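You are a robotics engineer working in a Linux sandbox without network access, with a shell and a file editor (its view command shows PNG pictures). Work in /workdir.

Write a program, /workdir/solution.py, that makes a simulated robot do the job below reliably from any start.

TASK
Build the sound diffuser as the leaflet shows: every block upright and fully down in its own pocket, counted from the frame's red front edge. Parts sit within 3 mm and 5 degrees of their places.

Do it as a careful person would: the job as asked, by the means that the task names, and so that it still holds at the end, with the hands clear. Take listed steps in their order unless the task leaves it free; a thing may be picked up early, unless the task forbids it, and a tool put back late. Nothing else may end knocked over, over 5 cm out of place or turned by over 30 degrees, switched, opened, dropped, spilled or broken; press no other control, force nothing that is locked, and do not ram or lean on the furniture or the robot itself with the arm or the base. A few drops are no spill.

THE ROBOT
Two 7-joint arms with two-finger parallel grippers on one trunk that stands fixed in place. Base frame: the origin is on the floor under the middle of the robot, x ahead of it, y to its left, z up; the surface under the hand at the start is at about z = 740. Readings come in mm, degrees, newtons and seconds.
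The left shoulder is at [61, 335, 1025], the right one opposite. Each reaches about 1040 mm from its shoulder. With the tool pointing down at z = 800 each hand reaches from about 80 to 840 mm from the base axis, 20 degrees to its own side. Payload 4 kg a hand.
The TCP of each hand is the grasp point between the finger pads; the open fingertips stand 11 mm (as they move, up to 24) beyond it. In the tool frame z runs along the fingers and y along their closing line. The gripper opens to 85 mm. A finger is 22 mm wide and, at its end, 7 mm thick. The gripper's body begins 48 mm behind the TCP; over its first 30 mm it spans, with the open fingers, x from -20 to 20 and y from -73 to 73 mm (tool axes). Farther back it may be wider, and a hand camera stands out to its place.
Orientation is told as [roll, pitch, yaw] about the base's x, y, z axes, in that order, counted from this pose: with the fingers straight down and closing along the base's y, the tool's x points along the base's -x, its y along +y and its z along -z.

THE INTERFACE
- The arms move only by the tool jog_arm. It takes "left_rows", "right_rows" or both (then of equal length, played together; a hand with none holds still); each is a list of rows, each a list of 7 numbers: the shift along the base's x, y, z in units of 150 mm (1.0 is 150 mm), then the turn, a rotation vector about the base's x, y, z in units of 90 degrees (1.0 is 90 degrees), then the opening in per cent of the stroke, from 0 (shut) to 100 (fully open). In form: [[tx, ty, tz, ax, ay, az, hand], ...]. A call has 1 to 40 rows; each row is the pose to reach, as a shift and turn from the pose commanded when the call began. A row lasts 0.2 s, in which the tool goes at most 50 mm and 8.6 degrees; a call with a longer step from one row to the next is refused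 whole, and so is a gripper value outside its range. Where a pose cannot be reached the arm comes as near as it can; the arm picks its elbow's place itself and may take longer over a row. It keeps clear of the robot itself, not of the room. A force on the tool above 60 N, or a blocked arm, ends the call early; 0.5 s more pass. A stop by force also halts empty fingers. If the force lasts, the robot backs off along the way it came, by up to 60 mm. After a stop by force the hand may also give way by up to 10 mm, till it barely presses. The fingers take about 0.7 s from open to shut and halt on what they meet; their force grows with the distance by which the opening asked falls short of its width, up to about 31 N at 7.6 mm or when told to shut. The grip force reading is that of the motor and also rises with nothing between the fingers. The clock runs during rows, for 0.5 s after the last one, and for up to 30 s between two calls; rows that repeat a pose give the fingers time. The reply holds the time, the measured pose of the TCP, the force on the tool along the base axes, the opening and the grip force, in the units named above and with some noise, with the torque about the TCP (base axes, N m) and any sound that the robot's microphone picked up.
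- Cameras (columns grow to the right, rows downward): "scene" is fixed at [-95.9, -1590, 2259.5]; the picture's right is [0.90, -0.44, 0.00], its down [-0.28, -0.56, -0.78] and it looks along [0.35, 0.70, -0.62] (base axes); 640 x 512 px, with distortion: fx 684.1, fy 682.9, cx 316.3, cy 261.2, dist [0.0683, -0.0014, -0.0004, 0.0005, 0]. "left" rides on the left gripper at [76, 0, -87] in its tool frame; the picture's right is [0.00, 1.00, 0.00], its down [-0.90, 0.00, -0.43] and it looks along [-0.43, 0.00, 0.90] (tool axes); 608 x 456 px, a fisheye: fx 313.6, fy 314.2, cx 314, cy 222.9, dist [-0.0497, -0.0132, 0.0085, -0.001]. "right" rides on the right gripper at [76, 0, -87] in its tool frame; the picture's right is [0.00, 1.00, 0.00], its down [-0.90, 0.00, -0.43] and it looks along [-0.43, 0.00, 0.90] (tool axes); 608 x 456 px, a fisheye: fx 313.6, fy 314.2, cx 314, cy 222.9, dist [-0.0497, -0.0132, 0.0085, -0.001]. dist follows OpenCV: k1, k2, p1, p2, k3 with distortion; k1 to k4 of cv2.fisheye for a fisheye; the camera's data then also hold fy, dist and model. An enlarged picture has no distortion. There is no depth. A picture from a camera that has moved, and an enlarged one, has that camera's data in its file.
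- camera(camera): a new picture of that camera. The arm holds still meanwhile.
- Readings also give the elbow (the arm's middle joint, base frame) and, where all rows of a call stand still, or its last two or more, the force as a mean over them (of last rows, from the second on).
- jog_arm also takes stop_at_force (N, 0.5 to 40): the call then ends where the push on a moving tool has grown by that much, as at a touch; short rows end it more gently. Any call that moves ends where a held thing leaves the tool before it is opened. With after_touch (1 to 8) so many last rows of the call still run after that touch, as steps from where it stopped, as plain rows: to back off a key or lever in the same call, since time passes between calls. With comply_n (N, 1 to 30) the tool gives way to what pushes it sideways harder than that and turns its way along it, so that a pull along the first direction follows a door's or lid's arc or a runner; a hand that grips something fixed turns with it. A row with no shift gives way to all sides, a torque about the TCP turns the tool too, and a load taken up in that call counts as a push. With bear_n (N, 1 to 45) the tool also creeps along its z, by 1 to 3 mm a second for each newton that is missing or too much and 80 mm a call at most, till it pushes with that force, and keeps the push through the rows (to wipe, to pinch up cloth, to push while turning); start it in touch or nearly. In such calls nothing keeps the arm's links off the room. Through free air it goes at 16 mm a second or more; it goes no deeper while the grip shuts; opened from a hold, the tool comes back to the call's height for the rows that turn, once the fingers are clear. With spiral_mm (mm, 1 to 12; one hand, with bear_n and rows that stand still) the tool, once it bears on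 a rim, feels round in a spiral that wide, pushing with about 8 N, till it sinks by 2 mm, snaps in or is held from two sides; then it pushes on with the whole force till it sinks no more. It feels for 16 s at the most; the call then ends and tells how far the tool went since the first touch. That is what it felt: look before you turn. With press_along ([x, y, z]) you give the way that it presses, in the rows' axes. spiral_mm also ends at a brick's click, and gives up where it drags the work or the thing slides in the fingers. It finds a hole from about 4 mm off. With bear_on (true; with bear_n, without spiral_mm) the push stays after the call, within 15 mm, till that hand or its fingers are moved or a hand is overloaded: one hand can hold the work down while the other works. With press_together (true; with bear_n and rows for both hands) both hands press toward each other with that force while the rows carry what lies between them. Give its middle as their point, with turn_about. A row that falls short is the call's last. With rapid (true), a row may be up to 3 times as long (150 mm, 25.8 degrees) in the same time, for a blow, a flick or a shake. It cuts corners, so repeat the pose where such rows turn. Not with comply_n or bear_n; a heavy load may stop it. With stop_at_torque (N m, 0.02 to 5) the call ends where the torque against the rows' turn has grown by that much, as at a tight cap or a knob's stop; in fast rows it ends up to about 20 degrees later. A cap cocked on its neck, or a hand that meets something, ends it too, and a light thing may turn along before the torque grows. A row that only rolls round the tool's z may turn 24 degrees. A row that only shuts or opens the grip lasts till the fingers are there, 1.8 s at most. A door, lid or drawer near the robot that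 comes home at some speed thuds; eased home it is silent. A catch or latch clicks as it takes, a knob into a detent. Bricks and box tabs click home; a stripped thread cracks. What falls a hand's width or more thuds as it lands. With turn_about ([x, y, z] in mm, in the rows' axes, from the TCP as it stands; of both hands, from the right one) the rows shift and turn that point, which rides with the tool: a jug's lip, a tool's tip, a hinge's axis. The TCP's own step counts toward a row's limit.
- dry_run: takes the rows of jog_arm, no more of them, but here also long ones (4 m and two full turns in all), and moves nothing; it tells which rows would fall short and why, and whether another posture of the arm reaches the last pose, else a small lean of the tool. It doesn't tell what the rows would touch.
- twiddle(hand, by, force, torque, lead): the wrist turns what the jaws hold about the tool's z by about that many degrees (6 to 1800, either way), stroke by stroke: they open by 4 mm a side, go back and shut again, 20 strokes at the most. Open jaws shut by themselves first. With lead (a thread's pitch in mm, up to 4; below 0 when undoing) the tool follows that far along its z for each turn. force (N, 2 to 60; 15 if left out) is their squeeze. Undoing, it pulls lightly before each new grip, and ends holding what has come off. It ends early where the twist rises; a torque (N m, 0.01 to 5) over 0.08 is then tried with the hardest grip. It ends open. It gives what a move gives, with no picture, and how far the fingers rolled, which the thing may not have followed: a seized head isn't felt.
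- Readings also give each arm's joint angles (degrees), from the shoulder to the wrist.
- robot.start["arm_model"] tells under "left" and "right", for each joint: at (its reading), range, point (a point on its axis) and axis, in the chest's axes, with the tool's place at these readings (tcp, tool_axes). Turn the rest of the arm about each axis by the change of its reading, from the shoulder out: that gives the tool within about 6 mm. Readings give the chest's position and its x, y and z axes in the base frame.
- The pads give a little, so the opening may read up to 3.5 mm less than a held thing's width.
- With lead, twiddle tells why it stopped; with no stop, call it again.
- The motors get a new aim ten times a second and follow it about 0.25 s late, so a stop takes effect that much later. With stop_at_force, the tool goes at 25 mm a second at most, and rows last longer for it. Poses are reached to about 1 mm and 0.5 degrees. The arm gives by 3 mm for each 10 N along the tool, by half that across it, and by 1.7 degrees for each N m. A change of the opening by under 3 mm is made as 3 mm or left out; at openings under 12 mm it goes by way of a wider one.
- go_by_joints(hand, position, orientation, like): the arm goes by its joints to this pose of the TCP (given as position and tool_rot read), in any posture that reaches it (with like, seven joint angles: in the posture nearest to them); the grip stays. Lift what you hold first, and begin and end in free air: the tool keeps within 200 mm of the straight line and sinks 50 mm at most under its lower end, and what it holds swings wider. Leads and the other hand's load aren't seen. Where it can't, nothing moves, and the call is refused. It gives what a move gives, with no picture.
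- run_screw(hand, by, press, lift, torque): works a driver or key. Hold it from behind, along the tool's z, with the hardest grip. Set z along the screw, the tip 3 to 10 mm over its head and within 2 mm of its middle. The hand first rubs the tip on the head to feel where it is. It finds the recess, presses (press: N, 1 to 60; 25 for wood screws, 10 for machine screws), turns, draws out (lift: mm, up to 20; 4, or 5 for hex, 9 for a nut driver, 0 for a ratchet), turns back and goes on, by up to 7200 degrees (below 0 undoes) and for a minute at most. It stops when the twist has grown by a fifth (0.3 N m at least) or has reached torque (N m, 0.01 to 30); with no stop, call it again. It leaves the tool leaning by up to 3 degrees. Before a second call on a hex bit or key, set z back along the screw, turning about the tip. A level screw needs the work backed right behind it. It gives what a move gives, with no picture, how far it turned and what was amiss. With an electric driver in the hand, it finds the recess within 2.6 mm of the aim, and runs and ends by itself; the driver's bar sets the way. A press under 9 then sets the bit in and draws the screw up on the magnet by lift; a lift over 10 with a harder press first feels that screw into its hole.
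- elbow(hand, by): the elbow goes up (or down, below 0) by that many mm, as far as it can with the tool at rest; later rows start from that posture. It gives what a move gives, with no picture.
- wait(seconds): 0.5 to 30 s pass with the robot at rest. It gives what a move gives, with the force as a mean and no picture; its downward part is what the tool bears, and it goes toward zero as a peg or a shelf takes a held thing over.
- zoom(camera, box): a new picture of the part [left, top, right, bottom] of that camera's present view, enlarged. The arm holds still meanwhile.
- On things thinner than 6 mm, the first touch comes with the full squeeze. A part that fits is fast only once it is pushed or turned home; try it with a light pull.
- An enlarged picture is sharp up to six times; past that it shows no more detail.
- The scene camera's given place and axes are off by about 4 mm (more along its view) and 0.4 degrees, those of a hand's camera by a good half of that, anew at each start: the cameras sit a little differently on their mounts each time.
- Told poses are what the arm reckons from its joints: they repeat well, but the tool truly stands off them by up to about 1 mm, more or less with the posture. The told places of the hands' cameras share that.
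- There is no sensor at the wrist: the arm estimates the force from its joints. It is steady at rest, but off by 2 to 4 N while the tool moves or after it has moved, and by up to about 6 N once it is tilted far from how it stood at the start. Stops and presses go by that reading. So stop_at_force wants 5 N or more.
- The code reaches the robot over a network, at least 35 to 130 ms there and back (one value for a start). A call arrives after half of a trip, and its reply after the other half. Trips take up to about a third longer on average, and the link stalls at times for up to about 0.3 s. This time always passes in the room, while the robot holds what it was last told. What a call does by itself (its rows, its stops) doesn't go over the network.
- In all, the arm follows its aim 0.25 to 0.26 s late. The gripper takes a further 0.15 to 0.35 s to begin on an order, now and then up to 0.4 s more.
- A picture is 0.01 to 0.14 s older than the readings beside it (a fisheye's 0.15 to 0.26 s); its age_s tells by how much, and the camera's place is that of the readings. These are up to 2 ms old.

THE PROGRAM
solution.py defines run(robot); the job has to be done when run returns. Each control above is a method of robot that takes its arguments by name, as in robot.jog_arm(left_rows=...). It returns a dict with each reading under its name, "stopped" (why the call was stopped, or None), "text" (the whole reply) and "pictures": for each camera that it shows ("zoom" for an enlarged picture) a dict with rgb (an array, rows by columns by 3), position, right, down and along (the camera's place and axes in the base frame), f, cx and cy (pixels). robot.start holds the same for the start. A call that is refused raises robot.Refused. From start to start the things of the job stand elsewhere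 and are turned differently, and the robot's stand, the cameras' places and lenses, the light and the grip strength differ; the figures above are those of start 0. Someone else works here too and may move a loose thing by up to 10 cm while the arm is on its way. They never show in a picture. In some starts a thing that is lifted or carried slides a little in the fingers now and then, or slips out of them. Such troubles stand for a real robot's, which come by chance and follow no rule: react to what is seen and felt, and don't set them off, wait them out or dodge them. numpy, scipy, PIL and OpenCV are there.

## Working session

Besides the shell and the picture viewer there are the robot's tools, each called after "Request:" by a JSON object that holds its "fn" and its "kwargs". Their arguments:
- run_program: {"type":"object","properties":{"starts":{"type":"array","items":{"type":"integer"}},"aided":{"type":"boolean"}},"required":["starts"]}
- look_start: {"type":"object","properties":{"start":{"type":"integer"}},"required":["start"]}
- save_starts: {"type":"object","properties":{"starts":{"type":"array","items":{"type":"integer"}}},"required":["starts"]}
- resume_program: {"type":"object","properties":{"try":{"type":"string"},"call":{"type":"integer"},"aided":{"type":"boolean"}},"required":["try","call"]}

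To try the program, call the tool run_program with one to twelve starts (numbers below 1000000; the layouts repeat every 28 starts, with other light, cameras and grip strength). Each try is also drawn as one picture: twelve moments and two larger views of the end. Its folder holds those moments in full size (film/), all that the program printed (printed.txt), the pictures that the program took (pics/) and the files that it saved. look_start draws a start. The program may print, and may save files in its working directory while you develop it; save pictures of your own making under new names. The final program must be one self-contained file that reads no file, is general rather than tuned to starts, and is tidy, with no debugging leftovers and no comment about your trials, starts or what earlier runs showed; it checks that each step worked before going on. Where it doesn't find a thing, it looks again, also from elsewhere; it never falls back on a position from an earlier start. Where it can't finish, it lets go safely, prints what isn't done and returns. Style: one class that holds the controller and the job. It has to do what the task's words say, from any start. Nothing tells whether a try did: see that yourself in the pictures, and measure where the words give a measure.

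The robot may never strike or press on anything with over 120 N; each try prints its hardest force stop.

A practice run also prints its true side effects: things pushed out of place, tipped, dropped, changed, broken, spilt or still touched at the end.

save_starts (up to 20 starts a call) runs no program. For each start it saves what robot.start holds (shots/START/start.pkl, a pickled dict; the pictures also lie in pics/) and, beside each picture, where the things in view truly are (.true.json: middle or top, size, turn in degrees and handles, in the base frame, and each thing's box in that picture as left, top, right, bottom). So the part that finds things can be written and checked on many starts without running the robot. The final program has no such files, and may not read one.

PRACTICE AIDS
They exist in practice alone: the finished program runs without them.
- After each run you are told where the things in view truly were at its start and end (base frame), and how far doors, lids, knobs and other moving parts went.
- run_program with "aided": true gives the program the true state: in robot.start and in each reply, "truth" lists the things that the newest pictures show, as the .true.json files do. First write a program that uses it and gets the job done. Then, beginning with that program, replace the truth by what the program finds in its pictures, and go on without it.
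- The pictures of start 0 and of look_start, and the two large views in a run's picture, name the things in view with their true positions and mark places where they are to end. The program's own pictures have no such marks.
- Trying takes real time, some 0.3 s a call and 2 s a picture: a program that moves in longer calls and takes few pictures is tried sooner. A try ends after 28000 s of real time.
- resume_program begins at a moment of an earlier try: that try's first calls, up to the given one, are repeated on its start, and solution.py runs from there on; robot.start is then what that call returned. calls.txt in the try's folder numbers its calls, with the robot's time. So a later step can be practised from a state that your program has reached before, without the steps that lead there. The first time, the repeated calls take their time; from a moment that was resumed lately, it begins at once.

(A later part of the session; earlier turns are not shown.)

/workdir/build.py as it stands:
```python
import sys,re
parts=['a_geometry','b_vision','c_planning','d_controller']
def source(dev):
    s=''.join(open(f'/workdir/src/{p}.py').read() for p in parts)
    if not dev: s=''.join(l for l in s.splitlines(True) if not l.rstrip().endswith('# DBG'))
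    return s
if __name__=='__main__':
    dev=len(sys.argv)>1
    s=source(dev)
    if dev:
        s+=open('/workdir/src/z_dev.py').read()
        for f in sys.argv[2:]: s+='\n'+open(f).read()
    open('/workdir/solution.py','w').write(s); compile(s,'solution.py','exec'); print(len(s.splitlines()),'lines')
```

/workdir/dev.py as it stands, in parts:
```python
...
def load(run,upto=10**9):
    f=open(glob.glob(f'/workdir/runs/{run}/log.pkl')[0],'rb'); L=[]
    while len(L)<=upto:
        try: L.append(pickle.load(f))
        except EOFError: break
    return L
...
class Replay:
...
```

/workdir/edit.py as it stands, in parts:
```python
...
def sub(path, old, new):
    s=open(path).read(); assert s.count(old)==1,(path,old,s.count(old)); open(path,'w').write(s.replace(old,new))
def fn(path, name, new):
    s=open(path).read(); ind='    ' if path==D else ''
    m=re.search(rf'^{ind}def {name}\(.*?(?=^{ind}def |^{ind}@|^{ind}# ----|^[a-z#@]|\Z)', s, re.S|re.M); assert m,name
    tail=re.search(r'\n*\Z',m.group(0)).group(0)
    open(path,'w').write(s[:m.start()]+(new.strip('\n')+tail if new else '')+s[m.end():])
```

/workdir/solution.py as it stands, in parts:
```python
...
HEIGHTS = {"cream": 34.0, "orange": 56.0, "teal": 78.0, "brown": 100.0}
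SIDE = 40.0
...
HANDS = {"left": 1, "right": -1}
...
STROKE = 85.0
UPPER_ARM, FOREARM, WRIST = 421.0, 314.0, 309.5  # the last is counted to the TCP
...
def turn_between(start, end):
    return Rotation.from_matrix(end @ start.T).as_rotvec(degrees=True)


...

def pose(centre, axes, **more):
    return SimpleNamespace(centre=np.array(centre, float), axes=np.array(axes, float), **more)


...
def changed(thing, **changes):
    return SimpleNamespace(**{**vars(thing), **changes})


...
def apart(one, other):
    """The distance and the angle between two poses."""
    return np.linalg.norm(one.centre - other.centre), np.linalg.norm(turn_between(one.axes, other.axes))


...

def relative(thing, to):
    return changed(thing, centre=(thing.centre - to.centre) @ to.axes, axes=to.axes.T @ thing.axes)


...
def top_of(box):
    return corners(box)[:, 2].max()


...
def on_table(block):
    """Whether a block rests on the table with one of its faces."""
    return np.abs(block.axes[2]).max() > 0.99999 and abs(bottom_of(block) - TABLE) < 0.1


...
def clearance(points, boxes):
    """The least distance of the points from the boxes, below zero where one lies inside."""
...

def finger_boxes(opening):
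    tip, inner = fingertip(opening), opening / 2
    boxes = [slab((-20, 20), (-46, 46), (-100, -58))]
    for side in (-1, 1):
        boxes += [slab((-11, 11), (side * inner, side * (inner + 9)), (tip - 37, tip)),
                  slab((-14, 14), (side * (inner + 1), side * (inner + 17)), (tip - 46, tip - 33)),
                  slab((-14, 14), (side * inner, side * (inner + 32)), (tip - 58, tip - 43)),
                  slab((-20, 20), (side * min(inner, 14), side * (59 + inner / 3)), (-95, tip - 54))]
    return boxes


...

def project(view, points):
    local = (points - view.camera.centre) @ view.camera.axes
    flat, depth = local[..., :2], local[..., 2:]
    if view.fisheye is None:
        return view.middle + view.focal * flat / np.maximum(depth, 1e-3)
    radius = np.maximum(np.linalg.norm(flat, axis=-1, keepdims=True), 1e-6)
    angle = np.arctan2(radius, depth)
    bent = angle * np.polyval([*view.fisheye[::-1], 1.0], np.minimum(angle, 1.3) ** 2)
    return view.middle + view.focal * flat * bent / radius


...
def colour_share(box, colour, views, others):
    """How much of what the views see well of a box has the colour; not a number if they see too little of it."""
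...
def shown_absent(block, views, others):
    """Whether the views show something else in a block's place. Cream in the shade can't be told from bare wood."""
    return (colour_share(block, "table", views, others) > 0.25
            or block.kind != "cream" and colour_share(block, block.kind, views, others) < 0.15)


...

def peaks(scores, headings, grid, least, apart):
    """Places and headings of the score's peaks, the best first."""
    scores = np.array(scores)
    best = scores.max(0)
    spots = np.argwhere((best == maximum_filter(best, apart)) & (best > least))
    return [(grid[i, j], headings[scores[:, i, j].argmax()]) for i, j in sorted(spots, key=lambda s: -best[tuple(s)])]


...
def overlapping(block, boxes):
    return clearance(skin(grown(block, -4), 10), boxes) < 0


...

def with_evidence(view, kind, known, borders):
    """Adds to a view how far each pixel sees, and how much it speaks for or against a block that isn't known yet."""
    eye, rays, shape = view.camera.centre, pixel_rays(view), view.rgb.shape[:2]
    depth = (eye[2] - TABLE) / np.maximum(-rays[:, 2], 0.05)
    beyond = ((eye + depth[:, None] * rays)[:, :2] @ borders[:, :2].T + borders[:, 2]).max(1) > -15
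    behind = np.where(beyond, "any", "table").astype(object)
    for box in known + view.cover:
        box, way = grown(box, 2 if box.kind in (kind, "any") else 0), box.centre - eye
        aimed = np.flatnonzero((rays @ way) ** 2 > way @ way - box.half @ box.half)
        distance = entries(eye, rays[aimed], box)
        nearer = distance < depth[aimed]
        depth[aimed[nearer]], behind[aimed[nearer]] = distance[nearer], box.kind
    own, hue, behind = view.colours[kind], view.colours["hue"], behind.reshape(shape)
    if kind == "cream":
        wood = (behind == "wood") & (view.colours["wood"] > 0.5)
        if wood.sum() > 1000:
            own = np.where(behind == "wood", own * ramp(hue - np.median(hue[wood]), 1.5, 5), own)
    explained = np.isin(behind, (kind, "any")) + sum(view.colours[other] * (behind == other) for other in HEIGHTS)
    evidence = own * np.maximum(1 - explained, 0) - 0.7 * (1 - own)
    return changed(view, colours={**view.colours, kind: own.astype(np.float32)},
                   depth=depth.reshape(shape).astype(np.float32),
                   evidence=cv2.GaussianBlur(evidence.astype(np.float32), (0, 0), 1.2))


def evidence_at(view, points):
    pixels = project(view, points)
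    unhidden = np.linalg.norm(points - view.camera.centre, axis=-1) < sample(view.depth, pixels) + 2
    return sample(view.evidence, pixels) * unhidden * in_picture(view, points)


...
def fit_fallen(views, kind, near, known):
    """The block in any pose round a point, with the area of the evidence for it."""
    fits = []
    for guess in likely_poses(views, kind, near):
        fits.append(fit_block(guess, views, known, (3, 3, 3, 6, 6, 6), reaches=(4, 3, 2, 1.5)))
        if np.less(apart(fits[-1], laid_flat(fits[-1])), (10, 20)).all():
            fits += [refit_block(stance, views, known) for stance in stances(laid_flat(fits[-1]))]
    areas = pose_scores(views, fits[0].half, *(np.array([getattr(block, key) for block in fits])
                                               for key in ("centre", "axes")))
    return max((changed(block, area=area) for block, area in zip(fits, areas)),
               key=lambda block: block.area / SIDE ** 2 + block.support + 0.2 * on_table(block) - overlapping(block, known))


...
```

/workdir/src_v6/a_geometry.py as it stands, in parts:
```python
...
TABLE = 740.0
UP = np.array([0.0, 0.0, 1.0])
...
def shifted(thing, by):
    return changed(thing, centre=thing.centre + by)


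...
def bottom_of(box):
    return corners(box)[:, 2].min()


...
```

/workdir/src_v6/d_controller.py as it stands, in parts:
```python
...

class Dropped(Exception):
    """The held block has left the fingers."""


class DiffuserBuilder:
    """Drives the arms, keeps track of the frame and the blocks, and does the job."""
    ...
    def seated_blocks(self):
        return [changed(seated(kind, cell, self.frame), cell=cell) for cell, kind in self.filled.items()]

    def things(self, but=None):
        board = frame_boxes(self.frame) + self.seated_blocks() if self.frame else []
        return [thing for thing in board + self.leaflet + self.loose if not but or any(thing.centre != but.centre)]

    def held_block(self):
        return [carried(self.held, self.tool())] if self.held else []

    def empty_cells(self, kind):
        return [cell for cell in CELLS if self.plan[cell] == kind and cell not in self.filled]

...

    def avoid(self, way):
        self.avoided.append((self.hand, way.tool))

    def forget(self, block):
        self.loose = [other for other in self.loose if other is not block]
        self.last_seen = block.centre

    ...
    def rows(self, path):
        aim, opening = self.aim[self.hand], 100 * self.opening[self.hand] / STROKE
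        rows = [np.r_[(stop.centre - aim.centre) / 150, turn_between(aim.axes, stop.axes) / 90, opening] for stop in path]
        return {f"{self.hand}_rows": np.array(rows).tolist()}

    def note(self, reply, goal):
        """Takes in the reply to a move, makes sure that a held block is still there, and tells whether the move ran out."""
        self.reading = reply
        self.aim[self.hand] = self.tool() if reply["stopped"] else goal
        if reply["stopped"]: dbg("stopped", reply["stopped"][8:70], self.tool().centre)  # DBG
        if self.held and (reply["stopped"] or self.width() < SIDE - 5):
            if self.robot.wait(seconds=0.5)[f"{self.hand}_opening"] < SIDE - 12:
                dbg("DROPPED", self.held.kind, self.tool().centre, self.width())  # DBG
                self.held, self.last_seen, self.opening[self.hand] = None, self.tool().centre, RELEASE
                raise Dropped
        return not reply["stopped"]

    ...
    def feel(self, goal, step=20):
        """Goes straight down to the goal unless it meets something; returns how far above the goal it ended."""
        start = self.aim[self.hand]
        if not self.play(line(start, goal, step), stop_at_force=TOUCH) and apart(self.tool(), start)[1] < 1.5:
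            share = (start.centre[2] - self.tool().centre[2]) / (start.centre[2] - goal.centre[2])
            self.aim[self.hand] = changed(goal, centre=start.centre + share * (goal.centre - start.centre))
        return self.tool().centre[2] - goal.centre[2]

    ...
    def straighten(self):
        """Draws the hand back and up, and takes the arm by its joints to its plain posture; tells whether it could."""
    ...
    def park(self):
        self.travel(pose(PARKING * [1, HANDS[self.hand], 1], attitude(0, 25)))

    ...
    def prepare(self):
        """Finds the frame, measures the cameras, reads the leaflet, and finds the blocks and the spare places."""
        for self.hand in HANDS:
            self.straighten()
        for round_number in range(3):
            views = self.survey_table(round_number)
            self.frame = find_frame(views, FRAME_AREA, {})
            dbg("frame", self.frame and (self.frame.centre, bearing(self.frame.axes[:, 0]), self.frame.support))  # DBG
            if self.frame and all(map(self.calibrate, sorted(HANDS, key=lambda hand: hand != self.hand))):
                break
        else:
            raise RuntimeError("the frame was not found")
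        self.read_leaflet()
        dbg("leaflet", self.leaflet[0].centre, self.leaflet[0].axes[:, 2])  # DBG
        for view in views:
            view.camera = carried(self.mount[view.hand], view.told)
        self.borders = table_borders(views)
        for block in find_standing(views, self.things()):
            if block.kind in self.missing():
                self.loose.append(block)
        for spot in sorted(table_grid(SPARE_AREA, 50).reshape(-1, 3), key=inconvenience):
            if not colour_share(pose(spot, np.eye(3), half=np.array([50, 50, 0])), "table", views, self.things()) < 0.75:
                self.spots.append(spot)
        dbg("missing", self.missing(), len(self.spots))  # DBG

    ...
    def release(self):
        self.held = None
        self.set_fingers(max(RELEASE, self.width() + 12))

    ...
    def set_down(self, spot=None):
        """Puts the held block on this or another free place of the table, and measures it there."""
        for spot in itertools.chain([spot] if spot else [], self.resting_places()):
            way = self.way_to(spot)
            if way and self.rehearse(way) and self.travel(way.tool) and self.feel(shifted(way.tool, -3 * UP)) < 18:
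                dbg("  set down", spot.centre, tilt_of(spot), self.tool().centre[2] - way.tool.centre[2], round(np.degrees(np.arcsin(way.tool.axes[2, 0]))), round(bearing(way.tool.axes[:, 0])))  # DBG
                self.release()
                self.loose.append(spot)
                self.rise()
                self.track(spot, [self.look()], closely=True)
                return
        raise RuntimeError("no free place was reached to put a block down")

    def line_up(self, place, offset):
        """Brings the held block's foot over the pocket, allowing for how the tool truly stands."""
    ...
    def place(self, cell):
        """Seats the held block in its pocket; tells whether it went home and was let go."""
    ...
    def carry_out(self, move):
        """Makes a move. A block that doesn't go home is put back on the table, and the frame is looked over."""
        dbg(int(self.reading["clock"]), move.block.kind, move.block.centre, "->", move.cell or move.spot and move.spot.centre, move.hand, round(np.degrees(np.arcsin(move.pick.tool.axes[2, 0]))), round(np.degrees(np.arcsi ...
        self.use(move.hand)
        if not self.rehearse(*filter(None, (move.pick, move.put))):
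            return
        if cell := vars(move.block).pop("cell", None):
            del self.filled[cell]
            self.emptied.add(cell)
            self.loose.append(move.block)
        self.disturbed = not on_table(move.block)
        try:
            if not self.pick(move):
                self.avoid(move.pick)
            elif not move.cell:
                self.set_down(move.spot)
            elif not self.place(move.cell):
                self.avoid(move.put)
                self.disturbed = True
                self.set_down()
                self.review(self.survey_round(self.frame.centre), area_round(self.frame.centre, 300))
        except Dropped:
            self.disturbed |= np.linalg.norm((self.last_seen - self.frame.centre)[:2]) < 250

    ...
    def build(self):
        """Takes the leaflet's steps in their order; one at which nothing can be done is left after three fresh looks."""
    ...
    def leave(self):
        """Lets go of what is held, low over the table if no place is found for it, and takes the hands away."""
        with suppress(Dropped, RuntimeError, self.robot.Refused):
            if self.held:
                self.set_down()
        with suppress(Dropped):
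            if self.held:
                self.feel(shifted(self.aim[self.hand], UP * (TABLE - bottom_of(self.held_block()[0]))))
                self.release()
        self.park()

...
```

```bash
cd /workdir && cat edit.py && python3 build.py && awk 'length>120{print FILENAME":"FNR": "length": "$0}' solution.py; python3 -m pyflakes solution.py 2>&1 | head; python3 - <<'E'
import ast,re
s=open('/workdir/solution.py').read()
t=ast.parse(s)
names=[]
for n in ast.walk(t):
    if isinstance(n,ast.FunctionDef): names.append(n.name)
for n in t.body:
    if isinstance(n,ast.Assign):
        for x in ast.walk(n.targets[0]):
            if isinstance(x,ast.Name): names.append(x.id)
    if isinstance(n,(ast.Import,ast.ImportFrom)):
        names+= [a.asname or a.name for a in n.names]
for n in names:
    if len(re.findall(r'\b'+n+r'\b',s))<2: print('unused',n)
# unused locals / args
for f in ast.walk(t):
    if isinstance(f,ast.FunctionDef):
        st={x.id for x in ast.walk(f) if isinstance(x,ast.Name) and isinstance(x.ctx,ast.Store)}|{a.arg for a in f.args.args}
        ld={x.id for x in ast.walk(f) if isinstance(x,ast.Name) and isinstance(x.ctx,ast.Load)}
        if st-ld-{'_','self'}: print(f.name, st-ld)
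print([f.name for f in ast.walk(t) if isinstance(f,ast.FunctionDef) and not ast.get_docstring(f)])
E
grep -n -i -E "dbg|debug|trial|start [0-9]|truth|open\(" solution.py; cat check.py
```

```text
import re
A,B,C,D=[f'/workdir/src/{n}.py' for n in ('a_geometry','b_vision','c_planning','d_controller')]
def sub(path, old, new):
    s=open(path).read(); assert s.count(old)==1,(path,old,s.count(old)); open(path,'w').write(s.replace(old,new))
def fn(path, name, new):
    s=open(path).read(); ind='    ' if path==D else ''
    m=re.search(rf'^{ind}def {name}\(.*?(?=^{ind}def |^{ind}@|^{ind}# ----|^[a-z#@]|\Z)', s, re.S|re.M); assert m,name
    tail=re.search(r'\n*\Z',m.group(0)).group(0)
    open(path,'w').write(s[:m.start()]+(new.strip('\n')+tail if new else '')+s[m.end():])
1617 lines
solution.py:315: 121:     angle = np.interp(np.linalg.norm(flat, axis=1), angles * np.polyval([*view.fisheye[::-1], 1.0], angles ** 2), angles)
solution.py:544: 125:     if shown_absent(place, views, others) or free_off and free.visible > 25 and free.support > max(0.75, home.support + 0.2):
solution.py:553: 121:     absent = [shown_absent(block, views, others + [other for other in blocks if other is not block]) for block in blocks]
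solution.py:753: 124:                key=lambda block: block.area / SIDE ** 2 + block.support + 0.2 * on_table(block) - overlapping(block, known))
solution.py:764: 138:         witnesses = sorted(views, key=lambda view: -np.abs(evidence_at(view, patch)).sum() / apart(view.camera, pose(spot, np.eye(3)))[0])
solution.py:1001: 122:         rows = [np.r_[(stop.centre - aim.centre) / 150, turn_between(aim.axes, stop.axes) / 90, opening] for stop in path]
solution.py:1005: 124:         """Takes in the reply to a move, makes sure that a held block is still there, and tells whether the move ran out."""
solution.py:1206: 121:             if not colour_share(pose(spot, np.eye(3), half=np.array([50, 50, 0])), "table", views, self.things()) < 0.75:
solution.py:1283: 124:         dip = np.arccos((FOREARM ** 2 + length ** 2 - UPPER_ARM ** 2) / (2 * FOREARM * length)) - np.arcsin(arm[2] / length)
solution.py:1346: 123:         near = [other for other in self.loose + [block for block in self.seated_blocks() if block.cell not in self.emptied]
solution.py:1575: 121:         """Takes the leaflet's steps in their order; one at which nothing can be done is left after three fresh looks."""
solution.py:1580: 122:             steps = [kind for kind in HEIGHTS if chances[kind] and (self.empty_cells(kind) or kind not in self.inspected)]
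python3.13: No module named pyflakes
unused __init__
['turned', 'turn_between', 'unit', 'wrapped', 'bearing', 'level', 'pose', 'changed', 'shifted', 'relative', 'grown', 'block_at', 'corners', 'top_of', 'bottom_of', 'tilt_of', 'seated', 'finger_boxes', 'ramp', 'project', 'in_picture', 'only', 'twisted', 'fit_block', 'fit_frame', 'area_round', 'table_grid', 'averaged', 'overlapping', 'evidence_at', 'nearest_alike', 'hand_skin', 'run', 'blockers', '__init__', 'seated_blocks', 'things', 'held_block', 'empty_cells', 'avoid', 'forget', 'tool', 'width', 'rows', 'play', 'set_fingers', 'park', 'sits_in', 'release', 'run']
# python3 check.py 013 : montage of the last close views of each try of a run, with the fitted frame's seats drawn on
import sys
exec(open('/workdir/dev.py').read())
from PIL import Image
run=sys.argv[1]; tiles=[]
dirs=sorted(glob.glob(f'/workdir/runs/{run}*'),key=lambda d:int(d.split('start')[1].split('_')[0]))
for d in dirs:
    fs=sorted(glob.glob(d+'/pics/*zoom*.png'))
    name=os.path.basename(d)
    for f in fs[-3:-1] if len(sys.argv)>2 else fs[-2:-1]:
        im=np.array(Image.open(f).convert('RGB')); im=np.ascontiguousarray((np.clip(im/255*1.15,0,1)**0.7*255).astype(np.uint8))
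        cv2.putText(im,name,(8,24),0,0.8,(255,255,0),2); tiles.append(im)
mont.save('/workdir/tmp/a.png',tiles,min(len(tiles),3 if len(tiles)<10 else 4),430 if len(tiles)<10 else 380)
```

```bash
cd /workdir && python3 - <<'E'
from edit import *
sub(B,'''    angle = np.interp(np.linalg.norm(flat, axis=1), angles * np.polyval([*view.fisheye[::-1], 1.0], angles ** 2), angles)
''','''    bent = angles * np.polyval([*view.fisheye[::-1], 1.0], angles ** 2)
    angle = np.interp(np.linalg.norm(flat, axis=1), bent, angles)
''')
sub(B,'''    if shown_absent(place, views, others) or free_off and free.visible > 25 and free.support > max(0.75, home.support + 0.2):
        return False
''','''    elsewhere = free_off and free.visible > 25 and free.support > max(0.75, home.support + 0.2)
    if elsewhere or shown_absent(place, views, others):
        return False
''')
sub(B,'''    absent = [shown_absent(block, views, others + [other for other in blocks if other is not block]) for block in blocks]
    return (frame.support > 0.45 and sum(absent) <= 1 + len(blocks) // 6
''','''    absent = sum(shown_absent(block, views, others + [other for other in blocks if other is not block])
                 for block in blocks)
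    return (frame.support > 0.45 and absent <= 1 + len(blocks) // 6
''')
sub(B,'''    return max((changed(block, area=area) for block, area in zip(fits, areas)),
               key=lambda block: block.area / SIDE ** 2 + block.support + 0.2 * on_table(block) - overlapping(block, known))
''','''    merits = [area / SIDE ** 2 + block.support + 0.2 * on_table(block) - overlapping(block, known)
              for block, area in zip(fits, areas)]
    best = np.argmax(merits)
    return changed(fits[best], area=areas[best])
''')
sub(B,'''        witnesses = sorted(views, key=lambda view: -np.abs(evidence_at(view, patch)).sum() / apart(view.camera, pose(spot, np.eye(3)))[0])
''','''        witnesses = sorted(views, key=lambda view: -np.abs(evidence_at(view, patch)).sum()
                           / np.linalg.norm(view.camera.centre - spot))
''')
sub(B,'def peaks(scores, headings, grid, least, apart):','def peaks(scores, headings, grid, least, window):')
sub(B,'maximum_filter(best, apart)','maximum_filter(best, window)')
sub(B,'''def project(view, points):
''','''def project(view, points):
    """The pixels at which a view shows the points."""
''')
sub(B,'''def with_evidence(view, kind, known, borders):
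''','''def with_evidence(view, kind, known, borders):
''')
sub(A,'''def finger_boxes(opening):
''','''def finger_boxes(opening):
    """The gripper's body, pads and links, in tool coordinates."""
''')
sub(A,'''def pose(centre, axes, **more):
''','''def pose(centre, axes, **more):
    """A place and its axes, given as columns; a box also has its half sizes and its kind."""
''')
sub(A,'''def relative(thing, to):
''','''def relative(thing, to):
    """A thing in the coordinates of a pose."""
''')
sub(D,'''class Dropped(Exception):
    """The held block has left the fingers."""


''','')
s=open(D).read()
s=s.replace('raise Dropped','raise InterruptedError("the block has left the fingers")').replace('except Dropped:','except InterruptedError:').replace('suppress(Dropped, RuntimeError, self.robot.Refused)','suppress(InterruptedError, RuntimeError, self.robot.Refused)').replace('suppress(Dropped)','suppress(InterruptedError, self.robot.Refused)')
open(D,'w').write(s)
sub(D,'''        aim, opening = self.aim[self.hand], 100 * self.opening[self.hand] / STROKE
        rows = [np.r_[(stop.centre - aim.centre) / 150, turn_between(aim.axes, stop.axes) / 90, opening] for stop in path]
''','''        """The argument of jog_arm that takes the working hand through these poses."""
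        aim, grip = self.aim[self.hand], 100 * self.opening[self.hand] / STROKE
        rows = [np.r_[(stop.centre - aim.centre) / 150, turn_between(aim.axes, stop.axes) / 90, grip] for stop in path]
''')
sub(D,'''        """Takes in the reply to a move, makes sure that a held block is still there, and tells whether the move ran out."""
''','''        """Takes in the reply to a move and tells whether the move ran to its end.

        If the held block has left the fingers, the work on it is broken off with an InterruptedError.
        """
''')
sub(D,'''            if not colour_share(pose(spot, np.eye(3), half=np.array([50, 50, 0])), "table", views, self.things()) < 0.75:
''','''            patch = pose(spot, np.eye(3), half=np.array([50, 50, 0]))
            if not colour_share(patch, "table", views, self.things()) < 0.75:
''')
sub(D,'''        dip = np.arccos((FOREARM ** 2 + length ** 2 - UPPER_ARM ** 2) / (2 * FOREARM * length)) - np.arcsin(arm[2] / length)
''','''        at_wrist = np.arccos((FOREARM ** 2 + length ** 2 - UPPER_ARM ** 2) / (2 * FOREARM * length))
        dip = at_wrist - np.arcsin(arm[2] / length)
''')
sub(D,'''        near = [other for other in self.loose + [block for block in self.seated_blocks() if block.cell not in self.emptied]
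                if other is not place and clearance(points, [other]) < 65 and top_of(other) > top_of(place) - 15]
''','''        movable = self.loose + [block for block in self.seated_blocks() if block.cell not in self.emptied]
        near = [other for other in movable
                if other is not place and clearance(points, [other]) < 65 and top_of(other) > top_of(place) - 15]
''')
sub(D,'''"""Takes the leaflet's steps in their order; one at which nothing can be done is left after three fresh looks."""''','''"""Takes the leaflet's steps in their order; one that can't be finished is left after three fresh looks."""''')
sub(D,'''            steps = [kind for kind in HEIGHTS if chances[kind] and (self.empty_cells(kind) or kind not in self.inspected)]
''','''            steps = [kind for kind in HEIGHTS
                     if chances[kind] and (self.empty_cells(kind) or kind not in self.inspected)]
''')
sub(D,'''        for self.hand in HANDS:
            self.straighten()
''','''        for hand in HANDS:
            self.hand = hand
            self.straighten()
''')
sub(D,'''                self.release()
        self.park()

    def run(self):
        try:
            self.build()
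        except (RuntimeError, self.robot.Refused) as reason:''','''                self.release()
            self.park()

    def run(self):
        """Does the job as far as it can be done, clears the hands and reports."""
        try:
            self.build()
        except (RuntimeError, ValueError, self.robot.Refused) as reason:''')
sub(D,'''    def things(self, but=None):
''','''    def things(self, but=None):
        """The boxes of all that is known to stand on the table, save the one in the given place."""
''')
sub(D,'''    def forget(self, block):
''','''    def forget(self, block):
        """Strikes a block off the loose ones; unless it is held, it will be sought."""
''')
sub(D,'''    def avoid(self, way):
''','''    def avoid(self, way):
        """Keeps an approach that has failed from being chosen again."""
''')
E
grep -n "def leave" -A 16 src/d_controller.py; python3 build.py && awk 'length>120{print FILENAME":"FNR": "length": "$0}' solution.py; grep -n "^class\|Dropped" solution.py dev.py tmp/inject.py
```

```text
716:    def leave(self):
717-        """Lets go of what is held, low over the table if no place is found for it, and takes the hands away."""
718-        with suppress(InterruptedError, RuntimeError, self.robot.Refused):
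719-            if self.held:
720-                self.set_down()
721-        with suppress(InterruptedError, self.robot.Refused):
722-            if self.held:
723-                self.feel(shifted(self.aim[self.hand], UP * (TABLE - bottom_of(self.held_block()[0]))))
724-                self.release()
725-            self.park()
726-
727-    def run(self):
728-        """Does the job as far as it can be done, clears the hands and reports."""
729-        try:
730-            self.build()
731-        except (RuntimeError, ValueError, self.robot.Refused) as reason:
732-            print(f"Stopped: {reason}.")
1636 lines
solution.py:931:class DiffuserBuilder:
dev.py:42:class Diverged(BaseException): pass
dev.py:43:class Replay:
tmp/inject.py:19:        raise Dropped
```

```bash
cd /workdir && python3 - <<'E'
from edit import *
fn(D,'leave','''
    def leave(self):
        """Lets go of what is held, low over the table if no place is found for it, and takes the hands away."""
        mishaps = InterruptedError, RuntimeError, ValueError, self.robot.Refused
        with suppress(*mishaps):
            if self.held:
                self.set_down()
        with suppress(*mishaps):
            if self.held:
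                self.feel(shifted(self.aim[self.hand], UP * (TABLE - bottom_of(self.held_block()[0]))))
                self.release()
        with suppress(*mishaps):
            self.park()
''')
E
sed -i 's/raise Dropped/raise InterruptedError/' tmp/inject.py; python3 build.py; cat dev.py
```

```text
1638 lines
import sys,pickle,traceback,time,os,glob
sys.path.insert(0,'/workdir')
import build,mont
exec(build.source(True))
np.set_printoptions(suppress=True,precision=2,linewidth=200)
def dbg(*a): print(*[round(float(x),2) if isinstance(x,(float,np.floating)) else x for x in a])
def load(run,upto=10**9):
    f=open(glob.glob(f'/workdir/runs/{run}/log.pkl')[0],'rb'); L=[]
    while len(L)<=upto:
        try: L.append(pickle.load(f))
        except EOFError: break
    return L
def dec(r):
    r=dict(r)
    if r.get('pictures'): r['pictures']={k:{**p,'rgb':cv2.imdecode(p['rgb'],1)} for k,p in r['pictures'].items()}
    return r
def reading(L,n):
    while 'left_position' not in L[n][2]: n-=1
    return L[n][2]
def tool_at(L,n,h):
    r=reading(L,n); return pose(r[h+'_position'],Rotation.from_euler('xyz',r[h+'_tool_rot'],degrees=True).as_matrix()@TOOL_AT_ZERO)
def V(L,n,mounts=None):
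    name,kw,r=L[n]; h=kw['camera']; r=dec(r); st=dec(L[0][2])
    tool=tool_at(L,n,h)
    v=make_view(r['pictures']['zoom' if name=='zoom' else h],white_balance(st['pictures'][h]),[carried(b,tool) for b in finger_boxes(reading(L,n)[h+'_opening'])])
    v.hand=h; v.tool=tool; v.truth=r.get('truth')
    if mounts: v.camera=carried(mounts[h],v.told)
    return v
PAL={'cream':(255,255,150),'orange':(255,120,0),'teal':(0,220,200),'brown':(150,0,200),'red':(255,0,0),'table':(40,60,140)}
def paint(v):
    o=sum(v.colours[k][...,None]*np.array(c) for k,c in PAL.items())+np.maximum(v.colours['wood']-v.colours['cream'],0)[...,None]*np.array([90,130,30])
    return np.clip(o,0,255).astype(np.uint8)
def bright(v,g=0.7): return np.ascontiguousarray((np.clip(v.rgb/255,0,1)**g*255).astype(np.uint8))
def draw(im,v,parts,blockers=(),reach=1.5,s=1):
    t=trace(v,parts,reach,list(blockers))
    for row,p in zip(t,project(v,t[:,:3])):
        ok=row[8]*(abs(row[6])<2*row[7])
        cv2.circle(im,(int(round(p[0]*s)),int(round(p[1]*s))),2,(0,255,0) if ok>.5 else (255,255,0) if row[8]>.5 else (255,0,255),-1)
    return im
def true_block(t):
    k=t['name'].split()[0]; return block_at(k,t['centre'],turned(UP*t['yaw']))
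class Diverged(BaseException): pass
class Replay:
    class Refused(Exception): pass
    def __init__(s,L,n=0): s.L=L; s.n=n; s.start=dec(L[0][2])
    def __getattr__(s,name):
        def call(**kw):
            s.n+=1
            if s.n>=len(s.L) or s.L[s.n][0]!=name: raise Diverged(s.n,name)
            r=s.L[s.n][2]
            if 'refused' in r: raise s.Refused(r['refused'])
            if name in('camera','zoom'): print(f'[{s.n}]',end='')
            return dec(r)
        return call
import re
def mounts_of(run):
    t=open(glob.glob(f'/workdir/runs/{run}/debug.txt')[0]).read(); m={}
    for h,a,b in re.findall(r'mount (\w+) \[([^\]]*)\] \[([^\]]*)\]',t): m[h]=pose(np.array(a.split(),float),turned(np.array(b.split(),float)))
    return m
PLAN={(c,3-r):{'o':'orange','b':'brown','c':'cream','t':'teal'}[k] for r,row in enumerate(['obcto','tcbob','ctobc','botct']) for c,k in enumerate(row)}
def wire(im,v,b,col=(0,255,0),s=1):
    C=corners(b)
    for i in range(8):
        for k in (1,2,4):
            if i&k==0:
                p=project(v,C[i]+np.linspace(0,1,5)[:,None]*(C[i|k]-C[i]))
                cv2.polylines(im,[np.int32((p+.5)*s*16)],False,col,1,cv2.LINE_AA,4)
    return im
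def builder(run,frame,filled=None,leaflet=None):
    L=load(run,0); b=DiffuserBuilder(Replay(L)); b.frame=frame; b.plan=PLAN; b.filled=dict(filled or {})
    if leaflet is not None:
        n=unit(np.array([-.85,-.03,.52])); r=unit(np.cross(UP,n)); b.leaflet=[carried(slab(*LEAFLET),pose(ORIGIN.centre,np.column_stack([r,np.cross(n,r),n])))]; b.leaflet[0].centre=np.array(leaflet,float)
    b.spots=sorted(table_grid(SPARE_AREA,50).reshape(-1,3),key=lambda s:np.linalg.norm(s-HANDY)); return b
def show(way): t=way.tool; return f"cost {way.cost:.1f} op {way.opening} pitch {np.degrees(np.arcsin(t.axes[2,0])):.0f} roll {np.degrees(np.arcsin(t.axes[2,1])):.0f} head {bearing(t.axes[:,0]):.0f} at {t.centre} stand {can_stand_up(way.grip)}"
```

```bash
cd /workdir && cat > tmp/t9.py <<'E'
import sys,io,contextlib
exec(open('/workdir/dev.py').read())
for r in sys.argv[1:]:
    L=load(r); R=Replay(L); t=time.time()
    out=io.StringIO()
    try:
        with contextlib.redirect_stdout(out): DiffuserBuilder(R).run()
        print(r,'replayed',R.n,'of',len(L)-1,out.getvalue()[-40:].strip().splitlines()[-1],round(time.time()-t))
    except Diverged as e: print(r,'diverged',e)
E
(timeout 550 python3 tmp/t9.py 023_start92 > tmp/o1.txt 2>&1 &  timeout 550 python3 tmp/t9.py 023_start199 > tmp/o2.txt 2>&1; wait); cat tmp/o1.txt tmp/o2.txt
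```

```text
023_start92 replayed 662 of 662 [656][658][660]All blocks are seated. 67
023_start199 replayed 609 of 609 All blocks are seated. 58
```

```bash
cd /workdir && python3 build.py && grep -c -i "dbg" solution.py; cp -r src src_v7; cp solution.py tmp/solution_v7.py
```

```text
1638 lines
0
```

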